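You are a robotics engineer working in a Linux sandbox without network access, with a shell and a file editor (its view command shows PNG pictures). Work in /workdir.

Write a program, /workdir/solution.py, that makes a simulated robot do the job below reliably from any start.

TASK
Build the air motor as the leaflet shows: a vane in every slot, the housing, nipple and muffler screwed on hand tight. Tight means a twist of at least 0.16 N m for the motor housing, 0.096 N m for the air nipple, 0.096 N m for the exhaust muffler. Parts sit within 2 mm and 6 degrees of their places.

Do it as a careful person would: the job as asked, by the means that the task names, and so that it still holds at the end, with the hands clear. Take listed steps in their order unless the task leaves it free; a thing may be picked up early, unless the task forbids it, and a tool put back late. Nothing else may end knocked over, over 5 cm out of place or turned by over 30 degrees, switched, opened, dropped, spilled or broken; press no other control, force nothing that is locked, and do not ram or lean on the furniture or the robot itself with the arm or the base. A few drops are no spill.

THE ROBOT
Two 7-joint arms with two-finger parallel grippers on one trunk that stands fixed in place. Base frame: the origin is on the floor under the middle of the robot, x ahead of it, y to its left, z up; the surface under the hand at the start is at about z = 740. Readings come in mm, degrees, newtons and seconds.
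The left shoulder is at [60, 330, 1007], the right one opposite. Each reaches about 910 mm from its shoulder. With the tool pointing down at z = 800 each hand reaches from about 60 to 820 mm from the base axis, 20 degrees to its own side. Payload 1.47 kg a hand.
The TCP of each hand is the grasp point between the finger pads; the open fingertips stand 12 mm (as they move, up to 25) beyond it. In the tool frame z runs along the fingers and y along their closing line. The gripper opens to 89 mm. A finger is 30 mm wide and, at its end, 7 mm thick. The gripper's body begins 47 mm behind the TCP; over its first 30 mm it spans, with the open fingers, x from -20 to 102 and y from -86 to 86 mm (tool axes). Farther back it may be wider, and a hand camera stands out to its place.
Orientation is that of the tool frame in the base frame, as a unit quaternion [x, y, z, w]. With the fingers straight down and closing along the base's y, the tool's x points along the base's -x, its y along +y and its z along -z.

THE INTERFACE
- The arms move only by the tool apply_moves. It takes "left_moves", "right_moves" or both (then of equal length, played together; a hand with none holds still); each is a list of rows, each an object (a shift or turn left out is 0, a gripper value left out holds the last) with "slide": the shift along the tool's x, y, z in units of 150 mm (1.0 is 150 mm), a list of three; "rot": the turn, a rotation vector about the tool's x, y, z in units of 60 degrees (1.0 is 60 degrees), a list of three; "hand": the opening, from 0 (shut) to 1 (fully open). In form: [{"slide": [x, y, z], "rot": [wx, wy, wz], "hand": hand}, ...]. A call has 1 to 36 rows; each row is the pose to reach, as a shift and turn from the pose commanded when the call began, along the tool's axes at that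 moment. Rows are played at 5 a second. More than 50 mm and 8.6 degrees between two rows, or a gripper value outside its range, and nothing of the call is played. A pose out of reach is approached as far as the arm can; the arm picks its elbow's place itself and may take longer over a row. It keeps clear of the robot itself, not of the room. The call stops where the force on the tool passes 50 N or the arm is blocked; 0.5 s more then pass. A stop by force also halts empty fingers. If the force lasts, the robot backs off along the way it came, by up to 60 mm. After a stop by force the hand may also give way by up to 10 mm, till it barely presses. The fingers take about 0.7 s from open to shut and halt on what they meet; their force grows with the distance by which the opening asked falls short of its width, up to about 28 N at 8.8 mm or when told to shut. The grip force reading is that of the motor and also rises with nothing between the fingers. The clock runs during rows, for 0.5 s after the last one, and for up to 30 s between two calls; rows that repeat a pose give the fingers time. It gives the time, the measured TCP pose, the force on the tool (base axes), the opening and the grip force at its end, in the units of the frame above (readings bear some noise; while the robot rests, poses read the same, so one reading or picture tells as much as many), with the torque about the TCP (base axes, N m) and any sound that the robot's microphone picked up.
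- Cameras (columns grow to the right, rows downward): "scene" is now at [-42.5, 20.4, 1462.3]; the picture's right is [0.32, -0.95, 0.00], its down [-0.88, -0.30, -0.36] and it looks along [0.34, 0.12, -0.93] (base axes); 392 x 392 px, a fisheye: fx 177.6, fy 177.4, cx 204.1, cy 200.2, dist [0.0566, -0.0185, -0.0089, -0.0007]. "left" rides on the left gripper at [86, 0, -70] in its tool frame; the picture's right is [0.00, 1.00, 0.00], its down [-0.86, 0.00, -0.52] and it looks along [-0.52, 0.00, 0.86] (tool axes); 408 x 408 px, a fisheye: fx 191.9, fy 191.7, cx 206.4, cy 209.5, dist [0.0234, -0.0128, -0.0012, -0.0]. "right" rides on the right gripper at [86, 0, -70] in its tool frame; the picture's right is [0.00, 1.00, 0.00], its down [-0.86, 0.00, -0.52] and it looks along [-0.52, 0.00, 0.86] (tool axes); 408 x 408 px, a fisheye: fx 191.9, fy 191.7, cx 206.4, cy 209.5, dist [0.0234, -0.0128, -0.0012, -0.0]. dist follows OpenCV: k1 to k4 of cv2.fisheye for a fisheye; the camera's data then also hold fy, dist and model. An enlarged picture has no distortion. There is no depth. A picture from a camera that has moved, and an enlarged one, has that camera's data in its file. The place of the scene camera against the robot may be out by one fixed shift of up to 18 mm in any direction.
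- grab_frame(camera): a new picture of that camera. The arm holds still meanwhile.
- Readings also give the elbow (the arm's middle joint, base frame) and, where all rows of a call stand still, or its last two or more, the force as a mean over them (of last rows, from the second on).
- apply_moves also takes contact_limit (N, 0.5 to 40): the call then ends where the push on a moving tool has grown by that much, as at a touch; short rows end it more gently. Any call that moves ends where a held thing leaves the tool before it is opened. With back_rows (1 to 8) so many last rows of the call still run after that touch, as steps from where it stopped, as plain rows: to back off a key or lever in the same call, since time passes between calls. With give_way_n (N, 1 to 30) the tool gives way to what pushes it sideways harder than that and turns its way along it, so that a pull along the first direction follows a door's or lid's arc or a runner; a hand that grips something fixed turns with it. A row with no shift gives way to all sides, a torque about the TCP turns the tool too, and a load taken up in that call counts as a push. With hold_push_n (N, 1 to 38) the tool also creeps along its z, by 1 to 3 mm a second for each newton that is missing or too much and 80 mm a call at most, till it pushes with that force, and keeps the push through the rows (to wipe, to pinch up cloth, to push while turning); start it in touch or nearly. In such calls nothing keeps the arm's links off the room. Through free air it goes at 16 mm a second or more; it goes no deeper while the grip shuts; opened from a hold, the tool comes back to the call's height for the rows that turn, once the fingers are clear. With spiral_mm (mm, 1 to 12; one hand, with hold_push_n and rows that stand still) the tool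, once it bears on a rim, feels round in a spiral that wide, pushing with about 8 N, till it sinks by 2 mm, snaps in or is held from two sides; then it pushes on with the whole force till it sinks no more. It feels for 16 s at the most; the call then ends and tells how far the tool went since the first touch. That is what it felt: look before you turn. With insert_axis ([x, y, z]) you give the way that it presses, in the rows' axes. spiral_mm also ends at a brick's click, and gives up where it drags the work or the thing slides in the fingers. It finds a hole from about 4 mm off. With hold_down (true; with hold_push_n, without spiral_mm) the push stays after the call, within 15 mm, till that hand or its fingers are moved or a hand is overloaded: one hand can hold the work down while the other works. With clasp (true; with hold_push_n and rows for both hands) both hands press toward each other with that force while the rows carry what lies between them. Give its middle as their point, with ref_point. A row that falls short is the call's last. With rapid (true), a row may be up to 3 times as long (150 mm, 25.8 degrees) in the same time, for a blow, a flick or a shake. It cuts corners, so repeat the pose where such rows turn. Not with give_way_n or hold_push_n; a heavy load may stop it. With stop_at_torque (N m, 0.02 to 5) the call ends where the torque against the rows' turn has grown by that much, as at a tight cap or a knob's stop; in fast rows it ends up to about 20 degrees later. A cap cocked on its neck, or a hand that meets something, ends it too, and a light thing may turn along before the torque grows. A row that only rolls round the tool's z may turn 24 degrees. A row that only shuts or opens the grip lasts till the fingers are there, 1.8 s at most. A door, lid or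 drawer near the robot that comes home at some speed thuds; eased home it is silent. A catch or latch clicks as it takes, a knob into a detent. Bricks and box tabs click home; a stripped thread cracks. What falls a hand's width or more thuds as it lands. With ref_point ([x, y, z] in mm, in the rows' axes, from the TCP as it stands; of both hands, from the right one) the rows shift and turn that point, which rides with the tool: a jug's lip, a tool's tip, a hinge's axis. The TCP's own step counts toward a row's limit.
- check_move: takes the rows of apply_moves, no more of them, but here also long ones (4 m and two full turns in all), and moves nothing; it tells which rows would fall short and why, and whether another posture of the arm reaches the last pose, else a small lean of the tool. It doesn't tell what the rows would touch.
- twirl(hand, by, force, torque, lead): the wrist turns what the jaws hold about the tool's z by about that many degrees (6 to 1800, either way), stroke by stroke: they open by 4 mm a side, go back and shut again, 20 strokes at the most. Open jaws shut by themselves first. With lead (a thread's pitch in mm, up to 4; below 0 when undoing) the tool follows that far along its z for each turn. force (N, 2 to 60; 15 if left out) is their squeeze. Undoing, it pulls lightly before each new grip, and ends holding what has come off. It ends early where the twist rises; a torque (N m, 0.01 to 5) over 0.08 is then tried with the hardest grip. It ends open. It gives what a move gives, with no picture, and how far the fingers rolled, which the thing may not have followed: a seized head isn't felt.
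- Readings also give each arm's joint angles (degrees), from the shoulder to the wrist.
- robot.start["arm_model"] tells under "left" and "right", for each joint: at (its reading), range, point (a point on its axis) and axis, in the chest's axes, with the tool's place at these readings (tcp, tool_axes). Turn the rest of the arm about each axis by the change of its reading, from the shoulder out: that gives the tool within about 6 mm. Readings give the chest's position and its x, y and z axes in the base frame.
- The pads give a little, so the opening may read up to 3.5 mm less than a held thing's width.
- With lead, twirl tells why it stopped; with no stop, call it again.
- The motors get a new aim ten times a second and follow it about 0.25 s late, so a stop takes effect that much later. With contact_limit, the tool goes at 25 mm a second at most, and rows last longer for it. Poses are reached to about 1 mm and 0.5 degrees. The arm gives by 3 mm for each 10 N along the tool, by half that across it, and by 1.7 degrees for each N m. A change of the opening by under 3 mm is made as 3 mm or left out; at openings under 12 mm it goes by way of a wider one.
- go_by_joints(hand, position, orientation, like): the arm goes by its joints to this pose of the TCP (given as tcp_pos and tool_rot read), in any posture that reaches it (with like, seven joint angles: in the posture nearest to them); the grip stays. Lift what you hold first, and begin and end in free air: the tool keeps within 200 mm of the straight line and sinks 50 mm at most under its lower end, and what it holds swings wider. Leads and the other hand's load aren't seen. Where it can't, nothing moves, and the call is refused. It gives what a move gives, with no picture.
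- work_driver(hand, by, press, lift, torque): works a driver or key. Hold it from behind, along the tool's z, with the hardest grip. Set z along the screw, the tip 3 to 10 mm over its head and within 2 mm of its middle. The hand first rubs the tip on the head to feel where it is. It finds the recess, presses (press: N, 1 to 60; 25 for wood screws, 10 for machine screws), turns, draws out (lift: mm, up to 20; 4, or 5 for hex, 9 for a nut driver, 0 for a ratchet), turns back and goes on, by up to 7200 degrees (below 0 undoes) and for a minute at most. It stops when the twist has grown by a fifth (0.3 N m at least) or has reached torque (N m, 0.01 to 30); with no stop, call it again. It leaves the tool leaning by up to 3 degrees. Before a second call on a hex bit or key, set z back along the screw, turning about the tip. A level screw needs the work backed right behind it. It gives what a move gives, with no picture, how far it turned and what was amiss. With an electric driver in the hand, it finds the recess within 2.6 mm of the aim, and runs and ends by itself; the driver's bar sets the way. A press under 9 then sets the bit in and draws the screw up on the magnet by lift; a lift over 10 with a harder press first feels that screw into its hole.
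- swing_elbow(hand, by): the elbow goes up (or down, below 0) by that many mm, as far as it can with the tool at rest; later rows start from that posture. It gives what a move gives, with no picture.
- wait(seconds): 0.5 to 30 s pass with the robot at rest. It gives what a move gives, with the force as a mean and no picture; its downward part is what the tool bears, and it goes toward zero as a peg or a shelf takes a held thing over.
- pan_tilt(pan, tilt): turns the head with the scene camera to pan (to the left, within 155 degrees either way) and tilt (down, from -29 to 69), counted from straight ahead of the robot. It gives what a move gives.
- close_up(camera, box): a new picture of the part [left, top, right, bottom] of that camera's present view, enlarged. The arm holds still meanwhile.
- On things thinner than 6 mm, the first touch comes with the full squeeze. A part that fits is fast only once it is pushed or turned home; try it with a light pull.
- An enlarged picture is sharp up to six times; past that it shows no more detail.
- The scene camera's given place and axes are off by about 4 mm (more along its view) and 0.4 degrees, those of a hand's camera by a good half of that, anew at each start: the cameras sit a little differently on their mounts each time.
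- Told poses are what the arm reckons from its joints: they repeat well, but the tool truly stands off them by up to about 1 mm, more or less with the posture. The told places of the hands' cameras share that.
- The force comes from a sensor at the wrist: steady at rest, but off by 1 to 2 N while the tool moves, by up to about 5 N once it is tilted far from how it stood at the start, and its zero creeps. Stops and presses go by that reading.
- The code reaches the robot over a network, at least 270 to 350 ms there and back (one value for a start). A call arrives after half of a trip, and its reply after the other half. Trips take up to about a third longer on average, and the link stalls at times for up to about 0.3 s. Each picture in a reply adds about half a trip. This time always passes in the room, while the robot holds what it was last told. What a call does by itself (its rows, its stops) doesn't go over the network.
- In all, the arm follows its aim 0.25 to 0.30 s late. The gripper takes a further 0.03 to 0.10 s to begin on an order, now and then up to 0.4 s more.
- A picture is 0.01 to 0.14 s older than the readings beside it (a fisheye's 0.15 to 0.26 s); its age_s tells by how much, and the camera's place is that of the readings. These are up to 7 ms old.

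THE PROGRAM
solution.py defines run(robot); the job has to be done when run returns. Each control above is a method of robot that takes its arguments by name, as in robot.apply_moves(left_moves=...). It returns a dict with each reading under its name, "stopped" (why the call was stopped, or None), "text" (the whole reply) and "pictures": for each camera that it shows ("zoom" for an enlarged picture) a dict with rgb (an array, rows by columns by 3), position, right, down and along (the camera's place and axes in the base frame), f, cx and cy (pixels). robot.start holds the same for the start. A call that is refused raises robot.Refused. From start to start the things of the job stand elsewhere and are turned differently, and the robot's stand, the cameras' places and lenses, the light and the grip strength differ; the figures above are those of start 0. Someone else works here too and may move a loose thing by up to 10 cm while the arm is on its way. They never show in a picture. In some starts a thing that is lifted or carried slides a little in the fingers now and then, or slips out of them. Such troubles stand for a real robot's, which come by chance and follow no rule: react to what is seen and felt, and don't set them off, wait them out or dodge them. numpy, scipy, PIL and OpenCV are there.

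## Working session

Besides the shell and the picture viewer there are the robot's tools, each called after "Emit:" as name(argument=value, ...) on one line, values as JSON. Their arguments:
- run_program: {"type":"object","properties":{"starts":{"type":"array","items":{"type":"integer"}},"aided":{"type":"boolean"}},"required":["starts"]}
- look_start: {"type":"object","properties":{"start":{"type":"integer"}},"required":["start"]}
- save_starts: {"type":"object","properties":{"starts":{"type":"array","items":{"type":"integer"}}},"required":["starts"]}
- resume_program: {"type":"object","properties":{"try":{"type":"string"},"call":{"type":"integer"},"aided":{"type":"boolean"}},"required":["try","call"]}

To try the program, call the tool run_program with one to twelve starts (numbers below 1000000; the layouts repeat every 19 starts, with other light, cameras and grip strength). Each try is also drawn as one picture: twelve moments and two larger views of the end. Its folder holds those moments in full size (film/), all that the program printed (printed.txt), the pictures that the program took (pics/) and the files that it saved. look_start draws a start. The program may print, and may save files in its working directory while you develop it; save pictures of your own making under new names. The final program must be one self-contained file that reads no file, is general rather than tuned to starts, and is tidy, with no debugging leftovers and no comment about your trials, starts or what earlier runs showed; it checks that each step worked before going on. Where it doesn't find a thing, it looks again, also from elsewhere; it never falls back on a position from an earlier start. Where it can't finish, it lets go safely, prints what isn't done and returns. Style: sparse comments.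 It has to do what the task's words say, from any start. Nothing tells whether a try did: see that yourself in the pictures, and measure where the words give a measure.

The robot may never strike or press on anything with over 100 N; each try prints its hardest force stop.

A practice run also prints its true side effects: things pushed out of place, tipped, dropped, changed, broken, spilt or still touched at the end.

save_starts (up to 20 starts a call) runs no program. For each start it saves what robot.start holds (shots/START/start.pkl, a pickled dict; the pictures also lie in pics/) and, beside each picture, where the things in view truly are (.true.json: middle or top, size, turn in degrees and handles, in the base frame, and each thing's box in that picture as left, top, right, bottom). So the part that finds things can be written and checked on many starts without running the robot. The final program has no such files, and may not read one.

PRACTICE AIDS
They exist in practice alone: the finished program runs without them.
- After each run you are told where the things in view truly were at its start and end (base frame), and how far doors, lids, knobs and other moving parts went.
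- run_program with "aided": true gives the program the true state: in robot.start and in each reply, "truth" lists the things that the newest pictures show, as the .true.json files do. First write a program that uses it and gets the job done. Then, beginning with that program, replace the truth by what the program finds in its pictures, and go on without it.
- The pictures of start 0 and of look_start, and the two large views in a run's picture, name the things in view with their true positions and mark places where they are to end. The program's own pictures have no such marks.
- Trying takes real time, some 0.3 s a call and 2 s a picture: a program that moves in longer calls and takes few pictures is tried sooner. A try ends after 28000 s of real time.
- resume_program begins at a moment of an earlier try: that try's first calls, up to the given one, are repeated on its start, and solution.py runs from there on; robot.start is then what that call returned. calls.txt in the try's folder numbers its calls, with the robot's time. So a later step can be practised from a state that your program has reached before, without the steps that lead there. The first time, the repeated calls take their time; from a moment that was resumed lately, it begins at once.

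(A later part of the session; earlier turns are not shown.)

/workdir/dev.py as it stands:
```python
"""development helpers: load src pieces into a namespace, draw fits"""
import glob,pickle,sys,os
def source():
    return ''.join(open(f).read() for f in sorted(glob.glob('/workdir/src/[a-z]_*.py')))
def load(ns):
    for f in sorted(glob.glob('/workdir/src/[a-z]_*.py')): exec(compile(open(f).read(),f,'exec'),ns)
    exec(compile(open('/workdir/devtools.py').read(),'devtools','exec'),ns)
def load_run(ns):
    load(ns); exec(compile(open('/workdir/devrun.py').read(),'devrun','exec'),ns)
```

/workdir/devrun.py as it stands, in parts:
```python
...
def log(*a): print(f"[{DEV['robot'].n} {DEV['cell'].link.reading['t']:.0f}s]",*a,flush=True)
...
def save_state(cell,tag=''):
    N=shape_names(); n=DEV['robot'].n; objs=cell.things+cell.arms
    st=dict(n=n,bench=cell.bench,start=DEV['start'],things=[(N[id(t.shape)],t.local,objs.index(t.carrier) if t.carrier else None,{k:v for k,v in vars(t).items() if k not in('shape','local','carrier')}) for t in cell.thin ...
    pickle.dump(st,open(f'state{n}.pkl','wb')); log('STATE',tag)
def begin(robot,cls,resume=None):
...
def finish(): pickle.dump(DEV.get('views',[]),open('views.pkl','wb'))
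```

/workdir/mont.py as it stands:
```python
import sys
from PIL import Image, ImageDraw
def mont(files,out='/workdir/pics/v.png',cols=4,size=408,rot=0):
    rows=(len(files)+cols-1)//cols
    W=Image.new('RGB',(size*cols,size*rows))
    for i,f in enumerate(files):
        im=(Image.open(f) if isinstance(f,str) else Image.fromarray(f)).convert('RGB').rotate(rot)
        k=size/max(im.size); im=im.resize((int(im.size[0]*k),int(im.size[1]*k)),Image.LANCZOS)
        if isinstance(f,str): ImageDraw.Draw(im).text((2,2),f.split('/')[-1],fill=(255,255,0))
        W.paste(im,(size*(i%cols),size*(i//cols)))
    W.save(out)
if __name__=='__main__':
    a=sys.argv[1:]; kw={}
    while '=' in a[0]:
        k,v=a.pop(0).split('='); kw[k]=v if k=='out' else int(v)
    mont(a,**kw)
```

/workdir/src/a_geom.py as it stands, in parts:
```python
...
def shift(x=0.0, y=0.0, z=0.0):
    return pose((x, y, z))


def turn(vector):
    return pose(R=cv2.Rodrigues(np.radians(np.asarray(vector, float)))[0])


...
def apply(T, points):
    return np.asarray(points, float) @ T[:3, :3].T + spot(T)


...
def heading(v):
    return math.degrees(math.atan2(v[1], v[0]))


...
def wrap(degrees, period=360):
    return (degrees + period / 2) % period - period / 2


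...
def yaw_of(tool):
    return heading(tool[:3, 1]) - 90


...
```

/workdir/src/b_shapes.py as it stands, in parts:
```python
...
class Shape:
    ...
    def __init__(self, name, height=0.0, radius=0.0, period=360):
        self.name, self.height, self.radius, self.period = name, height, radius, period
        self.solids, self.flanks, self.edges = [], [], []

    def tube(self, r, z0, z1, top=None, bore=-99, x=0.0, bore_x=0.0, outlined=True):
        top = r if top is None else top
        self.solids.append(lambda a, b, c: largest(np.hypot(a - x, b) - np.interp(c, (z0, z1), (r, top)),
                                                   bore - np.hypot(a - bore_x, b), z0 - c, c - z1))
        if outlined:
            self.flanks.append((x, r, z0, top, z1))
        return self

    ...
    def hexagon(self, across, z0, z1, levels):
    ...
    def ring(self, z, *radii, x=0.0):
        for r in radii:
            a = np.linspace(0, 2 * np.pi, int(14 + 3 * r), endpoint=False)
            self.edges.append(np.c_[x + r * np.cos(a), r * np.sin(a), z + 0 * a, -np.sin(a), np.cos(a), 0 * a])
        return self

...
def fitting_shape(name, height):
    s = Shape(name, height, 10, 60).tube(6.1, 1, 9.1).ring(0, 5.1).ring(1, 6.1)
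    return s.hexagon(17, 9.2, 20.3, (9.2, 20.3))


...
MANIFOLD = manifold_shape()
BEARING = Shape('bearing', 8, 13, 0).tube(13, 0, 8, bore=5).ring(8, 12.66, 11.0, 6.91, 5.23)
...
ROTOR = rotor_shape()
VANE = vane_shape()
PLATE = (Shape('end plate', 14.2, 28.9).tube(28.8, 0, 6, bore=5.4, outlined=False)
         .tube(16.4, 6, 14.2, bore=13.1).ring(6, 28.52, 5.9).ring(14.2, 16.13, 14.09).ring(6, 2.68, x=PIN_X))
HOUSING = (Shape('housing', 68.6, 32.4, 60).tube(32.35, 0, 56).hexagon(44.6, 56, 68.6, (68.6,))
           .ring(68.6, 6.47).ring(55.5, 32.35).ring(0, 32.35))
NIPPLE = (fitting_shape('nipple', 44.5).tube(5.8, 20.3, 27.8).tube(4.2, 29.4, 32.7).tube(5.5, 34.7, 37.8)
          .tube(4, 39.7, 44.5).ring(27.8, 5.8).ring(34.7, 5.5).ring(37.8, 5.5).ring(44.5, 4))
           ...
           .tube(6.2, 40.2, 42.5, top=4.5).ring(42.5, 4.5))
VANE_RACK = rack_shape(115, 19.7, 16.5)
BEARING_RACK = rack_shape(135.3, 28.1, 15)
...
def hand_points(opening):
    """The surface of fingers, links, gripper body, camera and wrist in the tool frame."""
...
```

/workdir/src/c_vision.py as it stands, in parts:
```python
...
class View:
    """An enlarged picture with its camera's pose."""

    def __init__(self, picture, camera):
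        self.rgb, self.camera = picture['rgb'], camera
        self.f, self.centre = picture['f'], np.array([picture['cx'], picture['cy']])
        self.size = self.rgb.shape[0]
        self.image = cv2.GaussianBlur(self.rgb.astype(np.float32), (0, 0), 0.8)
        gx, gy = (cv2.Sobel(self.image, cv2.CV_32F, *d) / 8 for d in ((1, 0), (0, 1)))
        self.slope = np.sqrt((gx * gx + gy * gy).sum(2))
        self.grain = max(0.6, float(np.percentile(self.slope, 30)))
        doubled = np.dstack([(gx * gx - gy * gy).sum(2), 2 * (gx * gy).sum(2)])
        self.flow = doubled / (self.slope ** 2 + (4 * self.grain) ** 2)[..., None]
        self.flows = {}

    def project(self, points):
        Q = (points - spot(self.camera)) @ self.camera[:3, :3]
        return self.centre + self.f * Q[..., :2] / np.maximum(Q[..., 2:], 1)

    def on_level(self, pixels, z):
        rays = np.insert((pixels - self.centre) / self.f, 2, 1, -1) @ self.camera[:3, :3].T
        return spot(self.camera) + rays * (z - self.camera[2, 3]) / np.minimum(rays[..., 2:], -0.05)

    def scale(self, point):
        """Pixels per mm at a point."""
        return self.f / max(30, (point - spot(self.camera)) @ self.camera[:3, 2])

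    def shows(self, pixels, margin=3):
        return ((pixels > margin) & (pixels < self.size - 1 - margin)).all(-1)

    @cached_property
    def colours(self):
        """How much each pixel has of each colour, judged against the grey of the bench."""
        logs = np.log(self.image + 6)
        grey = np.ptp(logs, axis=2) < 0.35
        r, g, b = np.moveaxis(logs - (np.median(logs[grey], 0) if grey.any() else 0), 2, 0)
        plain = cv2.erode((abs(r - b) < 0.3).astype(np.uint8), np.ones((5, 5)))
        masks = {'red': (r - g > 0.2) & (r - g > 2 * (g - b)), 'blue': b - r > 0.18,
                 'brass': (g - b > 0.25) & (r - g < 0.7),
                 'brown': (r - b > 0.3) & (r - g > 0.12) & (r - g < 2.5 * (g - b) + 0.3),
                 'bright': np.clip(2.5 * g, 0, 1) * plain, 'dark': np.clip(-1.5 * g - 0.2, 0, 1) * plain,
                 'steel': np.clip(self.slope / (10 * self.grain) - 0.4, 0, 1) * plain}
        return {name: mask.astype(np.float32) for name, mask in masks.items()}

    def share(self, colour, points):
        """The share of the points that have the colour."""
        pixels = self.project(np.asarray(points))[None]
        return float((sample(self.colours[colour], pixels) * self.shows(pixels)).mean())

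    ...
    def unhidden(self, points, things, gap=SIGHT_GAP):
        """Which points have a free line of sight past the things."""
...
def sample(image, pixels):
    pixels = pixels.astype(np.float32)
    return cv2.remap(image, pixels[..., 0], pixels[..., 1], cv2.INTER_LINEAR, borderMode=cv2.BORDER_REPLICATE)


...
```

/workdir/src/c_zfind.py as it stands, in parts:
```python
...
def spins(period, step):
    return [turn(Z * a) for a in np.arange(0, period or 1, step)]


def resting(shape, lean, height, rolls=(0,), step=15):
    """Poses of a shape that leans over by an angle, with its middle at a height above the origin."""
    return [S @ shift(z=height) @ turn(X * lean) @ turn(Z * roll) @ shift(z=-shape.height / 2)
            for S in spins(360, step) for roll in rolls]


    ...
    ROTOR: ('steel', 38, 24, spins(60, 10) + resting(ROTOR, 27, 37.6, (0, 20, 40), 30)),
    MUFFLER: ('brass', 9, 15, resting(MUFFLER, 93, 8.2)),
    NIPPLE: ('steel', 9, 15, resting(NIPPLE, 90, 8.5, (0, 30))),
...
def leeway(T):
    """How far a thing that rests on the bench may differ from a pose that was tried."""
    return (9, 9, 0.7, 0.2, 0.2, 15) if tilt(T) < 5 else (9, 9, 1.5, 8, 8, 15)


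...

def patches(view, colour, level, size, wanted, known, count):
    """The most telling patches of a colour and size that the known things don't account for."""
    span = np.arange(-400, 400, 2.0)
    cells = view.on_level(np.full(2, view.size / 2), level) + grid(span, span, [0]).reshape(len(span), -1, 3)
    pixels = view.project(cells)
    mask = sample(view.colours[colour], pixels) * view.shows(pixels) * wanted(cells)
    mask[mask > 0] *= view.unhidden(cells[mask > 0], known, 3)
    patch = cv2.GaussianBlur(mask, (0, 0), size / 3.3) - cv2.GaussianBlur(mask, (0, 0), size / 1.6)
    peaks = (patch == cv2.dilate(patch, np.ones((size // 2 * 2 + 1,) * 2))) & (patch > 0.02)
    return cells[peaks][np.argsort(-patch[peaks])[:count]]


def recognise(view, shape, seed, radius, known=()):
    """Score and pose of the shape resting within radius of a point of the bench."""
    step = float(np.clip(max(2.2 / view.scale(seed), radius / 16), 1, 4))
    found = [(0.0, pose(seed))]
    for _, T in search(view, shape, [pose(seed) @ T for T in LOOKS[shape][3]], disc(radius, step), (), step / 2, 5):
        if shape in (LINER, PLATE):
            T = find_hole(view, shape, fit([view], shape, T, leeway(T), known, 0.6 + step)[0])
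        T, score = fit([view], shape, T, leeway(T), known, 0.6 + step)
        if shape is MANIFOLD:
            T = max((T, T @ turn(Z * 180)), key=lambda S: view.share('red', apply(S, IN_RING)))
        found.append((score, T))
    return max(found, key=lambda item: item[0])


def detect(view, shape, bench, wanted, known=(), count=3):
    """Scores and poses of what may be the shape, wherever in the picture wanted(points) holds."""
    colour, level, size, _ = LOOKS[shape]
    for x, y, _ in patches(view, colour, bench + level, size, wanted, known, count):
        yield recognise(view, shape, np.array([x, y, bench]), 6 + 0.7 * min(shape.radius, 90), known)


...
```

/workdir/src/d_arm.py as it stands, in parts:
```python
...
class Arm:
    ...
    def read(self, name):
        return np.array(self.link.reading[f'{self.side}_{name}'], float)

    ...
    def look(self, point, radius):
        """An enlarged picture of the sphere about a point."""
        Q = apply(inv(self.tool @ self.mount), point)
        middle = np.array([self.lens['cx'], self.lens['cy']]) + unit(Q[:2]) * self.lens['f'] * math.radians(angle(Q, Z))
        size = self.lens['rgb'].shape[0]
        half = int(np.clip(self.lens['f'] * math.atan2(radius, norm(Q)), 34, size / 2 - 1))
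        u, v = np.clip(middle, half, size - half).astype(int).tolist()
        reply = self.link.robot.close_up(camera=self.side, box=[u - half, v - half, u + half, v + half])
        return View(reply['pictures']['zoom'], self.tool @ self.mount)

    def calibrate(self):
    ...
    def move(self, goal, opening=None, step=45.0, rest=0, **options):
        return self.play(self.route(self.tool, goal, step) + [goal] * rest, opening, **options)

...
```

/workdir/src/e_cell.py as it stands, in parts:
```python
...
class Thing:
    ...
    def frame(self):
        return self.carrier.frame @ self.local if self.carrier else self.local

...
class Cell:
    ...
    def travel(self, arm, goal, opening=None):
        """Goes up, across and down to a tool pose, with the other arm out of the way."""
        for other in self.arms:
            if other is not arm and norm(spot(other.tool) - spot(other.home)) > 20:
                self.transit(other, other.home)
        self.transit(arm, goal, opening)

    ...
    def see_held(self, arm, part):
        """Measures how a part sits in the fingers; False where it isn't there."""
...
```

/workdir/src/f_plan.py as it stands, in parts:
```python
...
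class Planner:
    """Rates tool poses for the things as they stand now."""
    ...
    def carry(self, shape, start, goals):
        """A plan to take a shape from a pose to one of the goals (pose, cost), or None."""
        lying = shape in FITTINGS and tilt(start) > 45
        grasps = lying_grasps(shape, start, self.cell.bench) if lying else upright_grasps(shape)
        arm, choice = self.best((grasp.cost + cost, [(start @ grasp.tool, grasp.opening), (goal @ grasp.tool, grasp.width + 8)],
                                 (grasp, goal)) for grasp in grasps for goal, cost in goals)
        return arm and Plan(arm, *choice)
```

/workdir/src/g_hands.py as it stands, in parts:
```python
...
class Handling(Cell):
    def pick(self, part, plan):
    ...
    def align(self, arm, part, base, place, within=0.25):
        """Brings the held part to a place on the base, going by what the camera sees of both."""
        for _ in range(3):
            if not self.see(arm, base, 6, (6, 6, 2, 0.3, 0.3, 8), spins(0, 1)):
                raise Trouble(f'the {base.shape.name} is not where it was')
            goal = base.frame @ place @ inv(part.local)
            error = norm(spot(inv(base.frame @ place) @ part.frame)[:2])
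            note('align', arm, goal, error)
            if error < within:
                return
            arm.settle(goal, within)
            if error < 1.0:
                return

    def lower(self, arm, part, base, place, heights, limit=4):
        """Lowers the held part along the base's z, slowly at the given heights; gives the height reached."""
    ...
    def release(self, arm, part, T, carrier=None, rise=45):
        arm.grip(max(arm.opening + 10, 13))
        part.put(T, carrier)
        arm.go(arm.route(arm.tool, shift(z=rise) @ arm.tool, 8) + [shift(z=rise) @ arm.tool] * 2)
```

View /workdir/pics/v.png

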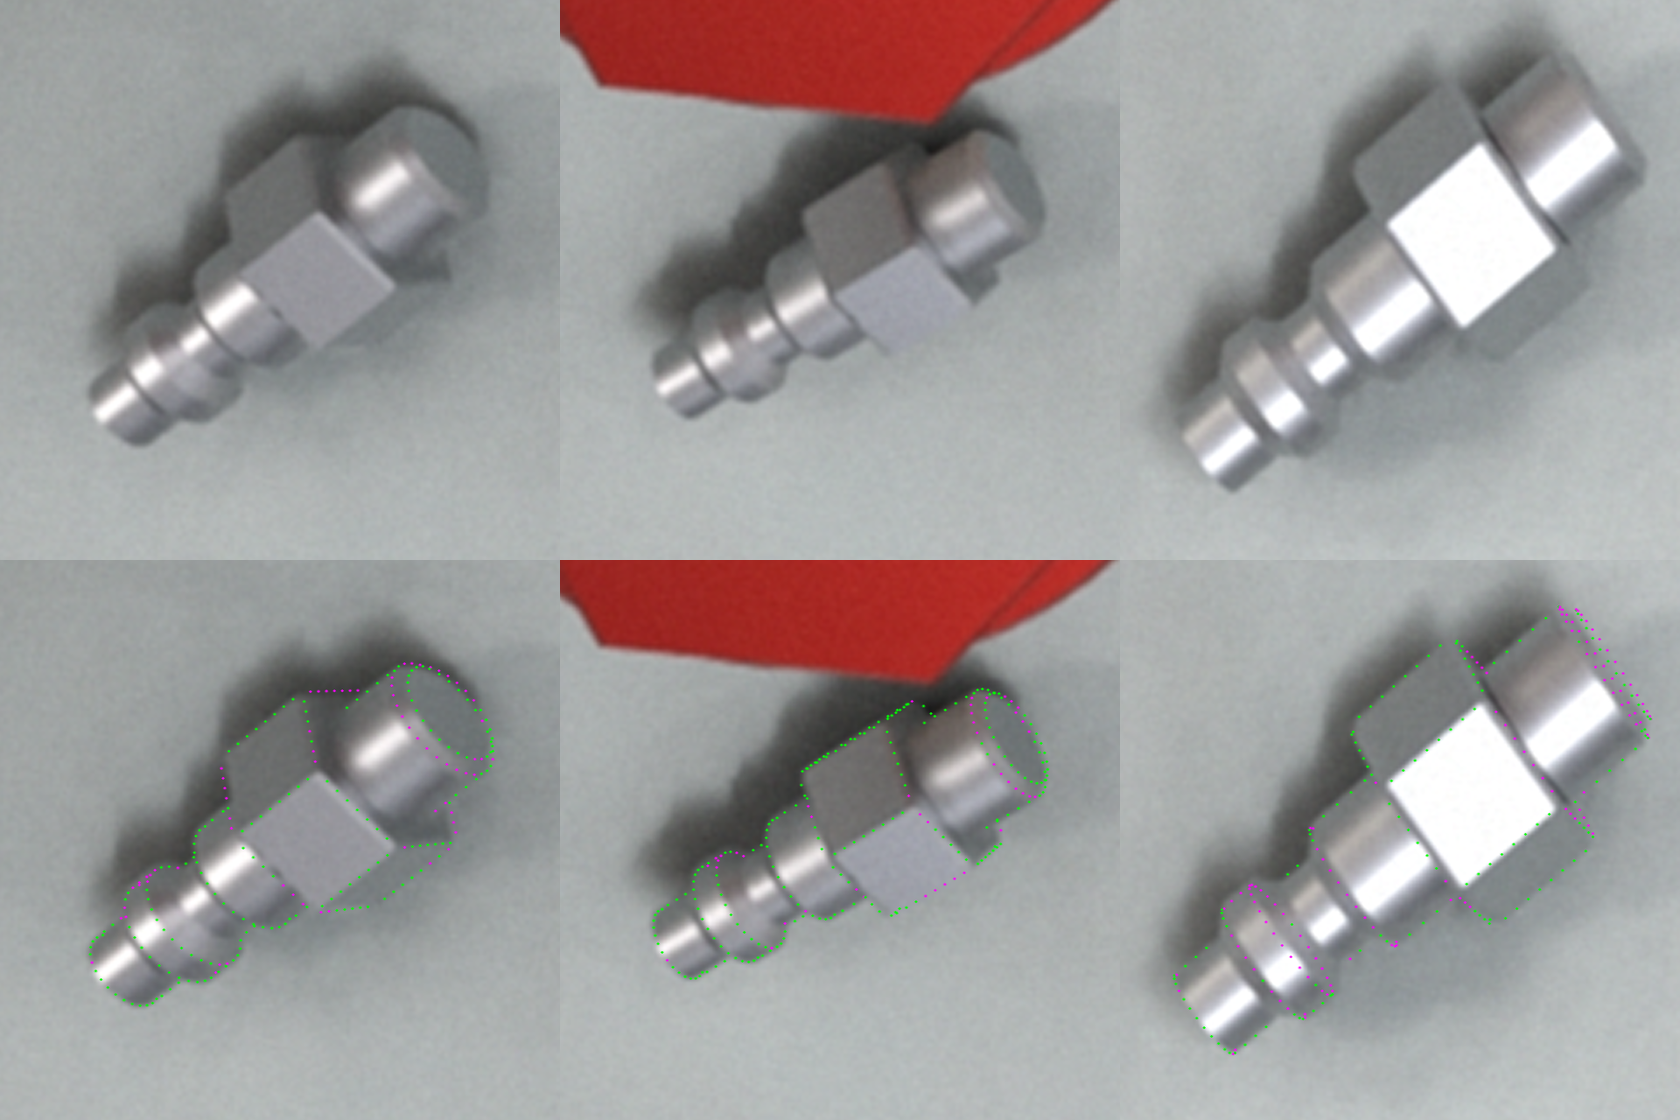

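```bash
cd /workdir && python3 - <<'EOF'
p='/workdir/src/b_shapes.py'; s=open(p).read()
s=s.replace('''.tube(6.1, 1, 9.1).ring(0, 5.1).ring(1, 6.1)
    return s.hexagon(17, 9.2, 20.3, (9.2, 20.3))''','''.tube(6.1, 1, 8.7).ring(0, 5.1).ring(1, 6.1)
    return s.hexagon(17, 8.8, 19.9, (8.8, 19.9))''')
a=s.index("NIPPLE = ("); b=s.index("VANE_RACK =")
s=s[:a]+'''NIPPLE = (fitting_shape('nipple', 44.1).tube(5.8, 19.9, 27.4).tube(4.2, 29, 32.3).tube(5.5, 34.3, 37.4)
          .tube(4, 39.3, 44.1).ring(27.4, 5.8).ring(34.3, 5.5).ring(37.4, 5.5).ring(44.1, 4))
MUFFLER = (fitting_shape('muffler', 42.1).tube(7.75, 19.9, 39.8, top=6.2)
           .tube(6.2, 39.8, 42.1, top=4.5).ring(42.1, 4.5))
'''+s[b:]
open(p,'w').write(s)
p='/workdir/src/c_zfind.py'; s=open(p).read()
s=s.replace("rolls=(0,), step=15)","rolls=(0,), step=7.5)")
s=s.replace("resting(MUFFLER, 93, 8.2)","resting(MUFFLER, 96, 8.2)")
s=s.replace("(9, 9, 1.5, 8, 8, 15)","(9, 9, 0.7, 3, 3, 15)")
s=s.replace("(), step / 2, 5):","(), step / 2, 6):")
s=s.replace('''    mask[mask > 0] *= view.unhidden(cells[mask > 0], known, 3)
''','''    mask[mask > 0] *= view.unhidden(view.on_level(pixels[mask > 0], bench), known, 3)
''')
s=s.replace("def patches(view, colour, level, size, wanted, known, count):","def patches(view, colour, bench, level, size, wanted, known, count):")
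s=s.replace("view.size / 2), level) +","view.size / 2), bench + level) +")
s=s.replace("patches(view, colour, bench + level, size","patches(view, colour, bench, level, size")
s=s.replace("sample(view.colours[colour], pixels) * view.shows(pixels)","sample(view.colours[colour] * view.past_fingers, pixels) * view.shows(pixels)")
open(p,'w').write(s)
p='/workdir/src/c_vision.py'; s=open(p).read()
s=s.replace('''    def __init__(self, picture, camera):
        self.rgb, self.camera = picture['rgb'], camera
''','''    def __init__(self, picture, camera, fingers=()):
        self.rgb, self.camera, self.fingers = picture['rgb'], camera, fingers
''')
s=s.replace('''    def share(self,''','''    @cached_property
    def past_fingers(self):
        """1 for the pixels that no finger covers."""
        mask = np.ones(self.slope.shape, np.uint8)
        for points in self.fingers:
            cv2.fillConvexPoly(mask, cv2.convexHull(self.project(points).astype(np.int32)), 0)
        return cv2.erode(mask, np.ones((9, 9)))

    def share(self,''')
open(p,'w').write(s)
p='/workdir/src/d_arm.py'; s=open(p).read()
s=s.replace('''        return View(reply['pictures']['zoom'], self.tool @ self.mount)
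''','''        hand = hand_points(round(self.opening))
        fingers = [apply(self.tool, hand[(hand[:, 2] > -22) & (hand[:, 1] * k > 0)]) for k in (-1, 1)]
        return View(reply['pictures']['zoom'], self.tool @ self.mount, fingers)
''')
open(p,'w').write(s)
p='/workdir/src/g_hands.py'; s=open(p).read()
s=s.replace("(6, 6, 2, 0.3, 0.3, 8), spins(0, 1)):","(6, 6, 2, 0.3, 0.3, 8), [turn(Z * a) for a in (0, -7, 7, -15, 15)]):")
open(p,'w').write(s)
EOF
cat > solution.py <<'EOF'
import sys; sys.path.insert(0,'/workdir')
import dev; dev.load_run(globals())
def mount(c,part,level,goals,heights,base=None,hover=82,keep=False):
    M=base or c.the(MANIFOLD)
    plan=Planner(c,part).carry(part.shape,part.frame,[(M.frame@g,k) for g,k in goals]); arm=plan.arm
    log('plan',part.shape.name,arm.side,yaw_of(part.frame@plan.grasp.tool),yaw_of(plan.goal@plan.grasp.tool),plan.grasp.cost)
    place=inv(M.frame)@plan.goal; stop=place[2,3]; place[2,3]=0
    if heights[-1] is None: heights[-1]=stop
    c.pick(part,plan)
    c.travel(arm,M.frame@shift(z=hover)@place@inv(part.local))
    c.see_held(arm,part)
    c.align(arm,part,M,shift(z=hover)@place,1)
    arm.move(M.frame@shift(z=heights[0]+5)@place@inv(part.local),step=10,rest=2)
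    c.align(arm,part,M,shift(z=heights[0]+5)@place)
    z=c.lower(arm,part,M,place,heights)
    save_state(c,'lowered')
    c.see_held(arm,part)
    if keep: return arm
    c.release(arm,part,M.frame@shift(z=level)@place,M)
    c.see(arm,M); c.see(arm,part,2,(2,2,4,3,3,8))
    save_state(c,part.shape.name)
def run(robot):
    c=begin(robot,Handling,'010_start8/state132.pkl')
    try:
        R=c.the(ROTOR); slots=list(range(0,360,60))
        for v in c.all(VANE):
            mount(c,v,7.6,[(turn(Z*a)@shift(x=14.8,z=7.6+d)@turn(Z*f),(d-16)/2) for a in slots for d in(16,20,25) for f in(0,180)],[43.2,None],R,70)
            h=heading(v.local[:3,3]); slots=[a for a in slots if abs(wrap(a-h))>10]
        mount(c,c.the(PLATE),70,[(shift(z=70),0)],[106,74.8,69],hover=125)
        mount(c,c.all(BEARING)[1],76,[(shift(z=82.2)@S,0) for S in spins(360,15)],[106,84.2,79.7],hover=125)
        mount(c,c.the(HOUSING),22,[(shift(z=30)@S,0) for S in spins(360,15)],[76,45,36,30,20],hover=125,keep=True)
    except Exception: traceback.print_exc(file=sys.stdout)
    finish()
EOF
```

```text
(no output)
```

Emit:
resume_program(try="010_start8", call=132)

```text
start 8: the program ran to its end; ended at 510 s after 192 calls; force stops 0; side effects: none; picture: runs/011_start8/film.png
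truly, at the start (base frame, mm): motor bearing middle [530.0, -183.0, 768.0], turned -90.0 degrees; motor bearing middle [530.0, -239.0, 768.0], turned -90.0 degrees; cylinder liner middle [400.0, 82.0, 758.0], turned 161.0 degrees; slotted rotor middle [463.0, -401.0, 780.0], turned -23.0 degrees; rotor vane middle [410.0, 365.0, 762.0], turned 0.0 degrees; rotor vane middle [410.0, 329.0, 762.0], turned 0.0 degrees; rotor vane middle [410.0, 293.0, 762.0], turned 0.0 degrees; rotor vane middle [410.0, 257.0, 762.0], turned 0.0 degrees; rotor vane middle [410.0, 221.0, 762.0], turned 0.0 degrees; rotor vane middle [410.0, 185.0, 762.0], turned 0.0 degrees; end plate middle [524.0, 392.0, 747.0], turned -101.0 degrees; motor housing middle [357.0, -31.0, 774.0], turned -127.0 degrees; air nipple middle [358.0, -123.0, 748.0], turned -52.0 degrees; exhaust muffler middle [414.0, -228.0, 748.0], turned -55.0 degrees; motor manifold middle [520.0, 30.0, 777.0], turned -90.0 degrees; fuse leaflet middle [726.0, -190.0, 873.0], turned 90.0 degrees
truly, at the end (base frame, mm): motor bearing middle [520.0, 30.0, 770.0], turned -92.0 degrees; motor bearing middle [530.0, -239.0, 768.0], turned -90.0 degrees; cylinder liner middle [520.0, 30.0, 792.0], turned -90.0 degrees; slotted rotor middle [520.0, 30.0, 806.0], turned -29.0 degrees; rotor vane middle [513.0, 16.0, 792.0], turned -119.0 degrees; rotor vane middle [529.0, 15.0, 792.0], turned -60.0 degrees; rotor vane middle [527.0, 43.0, 792.0], turned 60.0 degrees; rotor vane middle [537.0, 30.0, 792.0], turned 1.0 degrees; rotor vane middle [512.0, 43.0, 792.0], turned -61.0 degrees; end plate middle [520.0, 30.0, 817.0], turned -90.0 degrees; motor housing middle [357.0, -31.0, 774.0], turned -127.0 degrees; air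 nipple middle [358.0, -123.0, 748.0], turned -52.0 degrees; exhaust muffler middle [414.0, -228.0, 748.0], turned -55.0 degrees; motor manifold middle [520.0, 30.0, 777.0], turned -90.0 degrees; fuse leaflet middle [726.0, -190.0, 873.0], turned 90.0 degrees; motor leaflet middle [722.0, 291.0, 873.0], turned -85.0 degrees
.   0.3 -0. ]
[293 462s] see rotor 0.84 [519.91 29.32 768.71] h0.1 z(-0.1,-0.4) d [-1.17  0.93 28.37] r [-0.  -0.  -0.3]
[294 462s] see vane 0.81 [512.83 15.89 776.08] h-118.9 z(-0.0,-0.3) d [ -7.09 -13.37   7.47] r [-0.1  0.   1. ]
[294 462s] STATE vane
[294 462s] plan end plate left -266.1339855294589 -255.0819308905672 0
[297 469s] see end plate 0.93 [524.22 392.25 740.62] h78.9 z(0.0,-0.1) d [-0.22 -0.21  0.61] r [0. 0. 0.]
[303 478s] down off [ 0.28 -0.23  0.61] [-0.1  0.1 -0. ] F [ 0.2 -0.1  0.2] 
[306 482s] grip off [-0.02 -0.23  0.31] [-0.2 -0.  -0. ] F [-0.1 -0.2  0.1] 33.9 
[309 488s] held end plate 0.73 [518.94 29.87 864.69] h89.7 z(-0.2,0.0) d [0.06 0.   0.03] r [ 0.   0.1 -0. ]
[310 488s] see manifold 0.70 [520.75 30.22 739.91] h90.1 z(-0.1,-0.1) d [-0.12 -0.33 -0.44] r [0.  0.  0.2]
[310 488s] align off [-1.77  0.02 -0.22] [-0.2 -0.1 -0.3] F [ 0.1  0.1 -1.4] 1.69 
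[312 491s] see manifold 0.70 [520.81 30.10 740.02] h90.1 z(-0.1,-0.2) d [ 0.05 -0.12  0.11] r [ 0. -0.  0.]
[312 491s] align off [ 0.5  -0.29  0.07] [ 0.2 -0.   0.2] F [-0.2 -0.2 -1.4] 0.53 
[314 493s] see manifold 0.69 [520.38 30.51 739.80] h90.1 z(-0.1,-0.1) d [-0.43  0.41 -0.22] r [-0.  0.  0.]
[314 493s] align off [-0.29  0.36 -0.1 ] [-0.2 -0.1  0.1] F [ 0.1 -0.3 -1.6] 0.33 
[319 504s] lower off [ 0.16 -0.35  2.1 ] [-0.2 -0.1 -0.4] F [ 0.3 -0.3  0.2] [-0.45 -0.24 71.1 ] stopped in row 20 (left hand): the force on the tool changed by as much as was asked; the commanded pose now lies on the row's line, as far along as the tool got
[319 504s] STATE lowered
[320 504s] held end plate 0.58 [520.53 29.89 810.90] h89.7 z(-0.1,-0.1) d [-0.01 -0.01 -0.  ] r [-0.  -0.1  0.1]
[323 508s] see manifold 0.97 [520.77 30.32 739.75] h90.0 z(-0.1,-0.1) d [ 0.39 -0.18 -0.05] r [-0.  -0.  -0.1]
[324 508s] see end plate 0.80 [520.63 29.57 811.29] h89.7 z(0.1,-0.1) d [-0.59  0.06 71.54] r [-0.   0.2 -0.3]
[324 508s] STATE end plate
Traceback (most recent call last):
  File "solution.py", line 30, in run
    mount(c,c.all(BEARING)[1],76,[(shift(z=82.2)@S,0) for S in spins(360,15)],[106,84.2,79.7],hover=125)
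    ~~~~~^^^^^^^^^^^^^^^^^^^^^^^^^^^^^^^^^^^^^^^^^^^^^^^^^^^^^^^^^^^^^^^^^^^^^^^^^^^^^^^^^^^^^^^^^^^^^^^
  File "solution.py", line 5, in mount
    plan=Planner(c,part).carry(part.shape,part.frame,[(M.frame@g,k) for g,k in goals]); arm=plan.arm
                                                                                            ^^^^^^^^
AttributeError: 'NoneType' object has no attribute 'arm'
```

```bash
cd /workdir && grep -v STATE runs/011_start8/printed.txt | head -84 | cut -c1-135; python3 mont.py cols=6 size=320 $(ls runs/011_start8/o*.jpg | head -14) $(ls runs/011_start8/o*.jpg | tail -10)
```

```text
[132 212s] plan vane left 0.09145229640613195 -0.10991146339385693 0
[136 225s] see vane 0.90 [410.57 185.44 743.69] h0.1 z(0.3,0.0) d [-0.61  0.26  0.04] r [-0.   0.3  0.1]
[138 229s] down off [0.15 0.67 0.37] [-0.1  0.1 -0. ] F [ 0.1 -0.2  0.2] 
[141 233s] grip off [-0.35 -0.23  0.47] [ 0.5 -0.3 -0. ] F [ 0.2 -0.1  0.3] 2.7 
[144 238s] held vane 0.84 [506.87 30.15 837.76] h0.2 z(0.0,-0.3) d [-0.19  0.    0.06] r [-0. -0.  0.]
[145 238s] see rotor 0.96 [521.00 30.56 766.89] h0.2 z(-0.2,-0.4) d [ 0.07 -0.16 26.54] r [-0.   0.   0.3]
[145 238s] align off [1.04 0.25 0.95] [-0.1  0.2  0. ] F [-0.3 -0.1 -0.1] 0.9 
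[147 242s] see rotor 0.92 [521.43 30.72 766.68] h1.0 z(-0.2,-0.5) d [ 0.22 -0.58 26.33] r [ 0.1 -0.   0.8]
[147 242s] align off [-0.6   0.44 -0.62] [-0.1 -0.2 -0.8] F [ 0.2 -0.2  0. ] 0.45 
[152 251s] lower off [-0.39 -0.09 -0.22] [-0.1 -0.2 -0.3] F [-0.3 -0.1 -0.2] [-14.97  -0.21  23.42] 
[153 251s] held vane 0.38 [506.41 30.03 790.05] h0.7 z(-0.5,-0.5) d [-0.03 -0.   -0.01] r [-0. -0.  0.]
[156 255s] see rotor 0.88 [521.66 30.71 766.75] h0.6 z(-0.2,-0.5) d [ 0.22 -0.81 26.4 ] r [-0.1  0.  -0.5]
[157 255s] see vane 0.85 [507.54 30.98 775.26] h0.1 z(-1.5,-0.9) d [-14.09   0.47   8.55] r [ 0.5 -1.3 -0.5]
[157 255s] plan vane left 0.09145229640613195 -59.446292519589335 0
[160 261s] see vane 0.92 [410.55 221.49 743.71] h0.2 z(0.3,-0.1) d [-0.57  0.31  0.07] r [0.1 0.3 0.1]
[166 270s] down off [0.07 0.17 0.44] [-0.2  0.  -0.1] F [-0.1 -0.1 -0.1] 
[167 271s] grip off [0.07 0.17 0.44] [-0.2  0.  -0.1] F [-0.1 -0.2  0.2] 2.7 
[171 284s] held vane 0.88 [513.74 42.45 837.23] h-59.4 z(-0.4,-0.4) d [-0.29  0.   -0.02] r [-0.  -0.1  0. ]
[172 284s] see rotor 0.97 [521.16 30.71 766.89] h0.0 z(-0.2,-0.4) d [ 0.21 -0.32 26.54] r [-0.   0.  -0.5]
[172 284s] align off [-0.01 -0.54  0.25] [-0.  -0.2  0.5] F [ 0.2 -0.1 -0.1] 0.57 
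[174 287s] see rotor 0.96 [521.40 30.36 766.65] h-0.1 z(-0.2,-0.4) d [-0.13 -0.56 26.3 ] r [-0.   0.  -0.1]
[174 287s] align off [ 0.14  0.53 -0.2 ] [-0.  -0.   0.1] F [ 0.  -0.1  0.1] 0.54 
[179 296s] lower off [-0.64  0.06  0.1 ] [-0.  -0.  -0.4] F [ 0.  -0.2 -0.2] [-8.08 12.82 23.7 ] 
[180 296s] held vane 0.47 [513.23 43.08 790.40] h-60.5 z(-0.2,-0.4) d [ 0.03 -0.    0.02] r [ 0.   0.1 -0. ]
[183 300s] see rotor 0.93 [521.30 30.14 766.50] h0.1 z(-0.2,-0.4) d [-0.35 -0.46 26.15] r [-0.   0.   0.2]
[184 300s] see vane 0.90 [513.23 43.46 773.79] h-60.3 z(-0.2,-0.6) d [-8.03 13.38  7.23] r [ 0.2 -0.1 -0.4]
[184 300s] plan vane left -179.90854770359388 -179.87657130309418 0
[187 308s] see vane 0.91 [410.29 257.24 743.68] h0.1 z(-0.2,-0.1) d [-0.77  0.06  0.03] r [ 0.1 -0.2  0. ]
[193 317s] down off [-0.13  0.07  0.58] [-0.1  0.   0.1] F [-0.2 -0.1 -0.2] 
[194 318s] grip off [-0.03  0.07  0.68] [-0.1  0.   0.1] F [-0.2 -0.2 -0.1] 2.7 
[197 324s] held vane 0.85 [535.86 28.99 836.58] h-0.0 z(-0.3,-0.3) d [-0.37 -0.   -0.  ] r [-0.   0.1  0. ]
[198 324s] see rotor 0.88 [522.21 30.06 767.79] h0.9 z(-0.1,-0.3) d [-0.43 -1.37 27.44] r [-0.   0.   0.8]
[198 324s] align off [-1.18 -1.04 -1.21] [ 0.  -0.2 -0.9] F [0.2 0.  0.2] 1.34 
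[200 326s] see rotor 0.91 [522.11 30.44 767.58] h-0.5 z(-0.1,-0.4) d [-0.05 -1.27 27.23] r [ 0.   0.1 -1.4]
[200 326s] align off [-0.4   0.71  0.13] [ 0.1 -0.3  1.6] F [-0.3 -0.3  0.2] 0.55 
[202 329s] see rotor 0.89 [522.32 30.47 768.25] h1.1 z(-0.0,-0.4) d [-0.02 -1.47 27.89] r [0.  0.  1.6]
[202 329s] align off [-0.61 -0.54 -0.62] [-0.   0.2 -1.6] F [ 0.  -0.3  0. ] 0.8 
[207 338s] lower off [0.08 0.01 0.08] [-0.1  0.3 -0.2] F [-0.1 -0.4 -0.1] [14.64 -0.08 23.73] 
[208 338s] held vane 0.37 [536.93 30.53 791.99] h0.9 z(0.4,-0.2) d [ 0.02  0.   -0.01] r [ 0.  -0.1 -0. ]
[211 342s] see rotor 0.86 [522.28 30.73 768.35] h0.9 z(-0.0,-0.3) d [ 0.24 -1.44 28.  ] r [-0.1 -0.  -0.2]
[212 342s] see vane 0.79 [538.77 31.07 775.17] h1.1 z(-0.9,-0.4) d [16.49  0.12  6.8 ] r [ 0.1 -0.9  0.2]
[212 342s] plan vane left -179.90854770359388 -119.09224254626754 0
[215 348s] see vane 0.86 [410.48 293.19 743.74] h-0.0 z(0.0,-0.1) d [-0.52  0.01  0.1 ] r [ 0.1  0.  -0.1]
[221 357s] down off [-0.69 -0.07  0.02] [ 0.5 -0.2  0. ] F [-0.1 -0.2  0.1] 
[224 361s] grip off [0.41 0.33 0.52] [-0.3  0.1 -0.2] F [ 0.  -0.3  0.2] 2.7 
[227 367s] held vane 0.65 [529.71 43.28 838.06] h60.9 z(0.1,-0.6) d [-0.68  0.   -0.15] r [-0.   0.3  0. ]
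[228 367s] see rotor 0.96 [521.41 31.88 768.30] h0.6 z(-0.0,-0.3) d [ 1.39 -0.56 27.94] r [ 0.   0.  -0.3]
[228 367s] align off [ 1.09 -1.34 -0.28] [0.3 0.1 0.2] F [-0.1 -0.3  0.3] 1.54 
[232 372s] see rotor 0.91 [521.65 32.03 768.86] h1.6 z(0.0,-0.3) d [ 1.54 -0.81 28.5 ] r [-0.  0.  1.]
[232 372s] align off [ 0.38 -0.85 -0.33] [ 0.2 -0.1 -0.7] F [ 0.  -0.1  0. ] 0.67 
[234 374s] see rotor 0.92 [521.57 31.83 768.07] h0.3 z(-0.0,-0.3) d [ 1.34 -0.73 27.71] r [ 0.  -0.  -1.3]
[234 374s] align off [-0.51  0.56  0.65] [-0.   0.3  1.1] F [-0.3 -0.3  0.4] 0.78 
[239 383s] lower off [ 0.49 -0.57 18.15] [ 0.1  0.1 -0.3] F [-0.3 -0.4  0.7] [ 7.74 12.46 41.75] stopped in row 9 (left hand): the forc
[240 383s] held vane 0.54 [529.26 44.12 809.97] h60.0 z(0.4,0.1) d [ 0.18 -0.   -0.08] r [-0.  -0.5  0. ]
[243 387s] see rotor 0.81 [521.42 31.45 768.22] h0.2 z(-0.0,-0.3) d [ 0.96 -0.57 27.87] r [-0.  -0.  -0.1]
[244 387s] see vane 0.55 [530.14 44.43 776.30] h65.0 z(-0.0,-0.1) d [ 8.77 12.99  8.  ] r [-0.2 -0.   4.8]
[244 387s] plan vane left -179.90854770359388 -239.80921889451932 0
[247 393s] see vane 0.86 [410.33 329.41 743.76] h0.2 z(0.2,-0.1) d [-0.62  0.22  0.12] r [0.1 0.2 0.2]
[249 397s] down off [ 0.1  -0.23  0.59] [ 0.   0.2 -0.2] F [-0.1 -0.3  0.2] 
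[250 398s] grip off [ 0.2  -0.23  0.69] [ 0.   0.2 -0.2] F [-0.1 -0.2  0.2] 2.7 
[253 404s] held vane 0.79 [527.92 18.50 837.92] h-59.9 z(-0.5,0.2) d [-0.52  0.   -0.05] r [-0.   0.6  0. ]
[254 404s] see rotor 0.85 [521.56 29.40 768.19] h1.5 z(-0.0,-0.3) d [-1.1  -0.72 27.85] r [ 0.  -0.   1.4]
[254 404s] align off [-2.    2.35 -0.11] [-0.4 -0.5 -1.4] F [-0.3 -0.1  0.2] 2.47 
[257 408s] see rotor 0.83 [521.83 29.43 768.41] h1.7 z(-0.0,-0.3) d [-1.06 -0.99 28.06] r [0.  0.  0.1]
[257 408s] align off [-0.01  0.22 -0.32] [-0.1  0.1  0. ] F [ 0.  -0.1 -0.1] 0.14 
[259 410s] see rotor 0.84 [521.82 29.07 768.65] h1.5 z(-0.1,-0.4) d [-1.42 -0.98 28.3 ] r [ 0.1 -0.  -0.2]
[259 410s] align off [-0.3  -0.38 -0.34] [-0.1  0.2  0.2] F [ 0.1 -0.2  0.1] 0.73 
[264 420s] lower off [-0.13 -0.14  0.46] [-0.  -0.1 -0.1] F [ 0.1 -0.1  0.1] [  7.36 -12.98  24.05] 
[265 420s] held vane 0.12 [529.58 15.97 792.57] h-58.6 z(-0.3,-0.2) d [ 0.13 -0.    0.04] r [ 0.   0.2 -0. ]
[268 424s] see rotor 0.78 [521.76 29.32 768.79] h1.7 z(-0.1,-0.3) d [-1.17 -0.92 28.44] r [-0.   0.   0.2]
[269 424s] see vane 0.84 [529.69 14.19 775.77] h-61.2 z(0.4,2.0) d [  7.5  -15.31   7.06] r [-2.3  0.4 -2.8]
[269 424s] plan vane left -179.90854770359388 61.66628159241404 0
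[272 430s] see vane 0.87 [410.08 365.40 743.71] h0.1 z(0.1,-0.0) d [-0.81  0.22  0.08] r [ 0.1  0.1 -0. ]
[274 434s] down off [ 0.2  -0.5   0.04] [ 0.2  0.1 -0.2] F [ 0.  -0.3  0.5] 
[277 438s] grip off [0.2  0.3  0.14] [-0.3 -0.1 -0.2] F [0.2 0.  0.4] 2.7 
[280 445s] held vane 0.72 [514.68 16.31 839.01] h-117.8 z(0.0,-0.0) d [-0.26  0.    0.05] r [ 0.   0.3 -0. ]
[281 445s] see rotor 0.93 [519.94 29.51 768.37] h0.6 z(-0.0,-0.4) d [-0.98  0.9  28.02] r [ 0.   0.  -1.1]
[281 445s] align off [2.33 0.29 0.78] [-0.3  0.1  1.6] F [-0.1  0.   0.4] 2.05 
[285 450s] see rotor 0.93 [520.36 29.56 768.47] h0.1 z(-0.0,-0.4) d [-0.94  0.48 28.12] r [ 0.  -0.  -0.5]
[285 450s] align off [ 0.29 -0.19 -0.11] [0.  0.  0.6] F [ 0.1 -0.2  0.1] 0.2 
[287 452s] see rotor 0.91 [520.60 28.92 768.89] h0.4 z(-0.0,-0.4) d [-1.57  0.24 28.55] r [ 0.  -0.   0.3]
[287 452s] align off [-0.55  0.8  -0.22] [ 0.   0.  -0.2] F [-0.2 -0.2  0.3] 0.98 
[289 458s] lower off [-0.06 -0.07  0.48] [ 0.   0.  -0.2] F [ 0.3 -0.3 -0.1] [ -7.48 -12.88  24.08] 
[290 458s] held vane 0.29 [513.13 15.68 792.83] h-119.8 z(0.1,-0.2) d [ 0.06 -0.    0.04] r [ 0.   0.3 -0. ]
```

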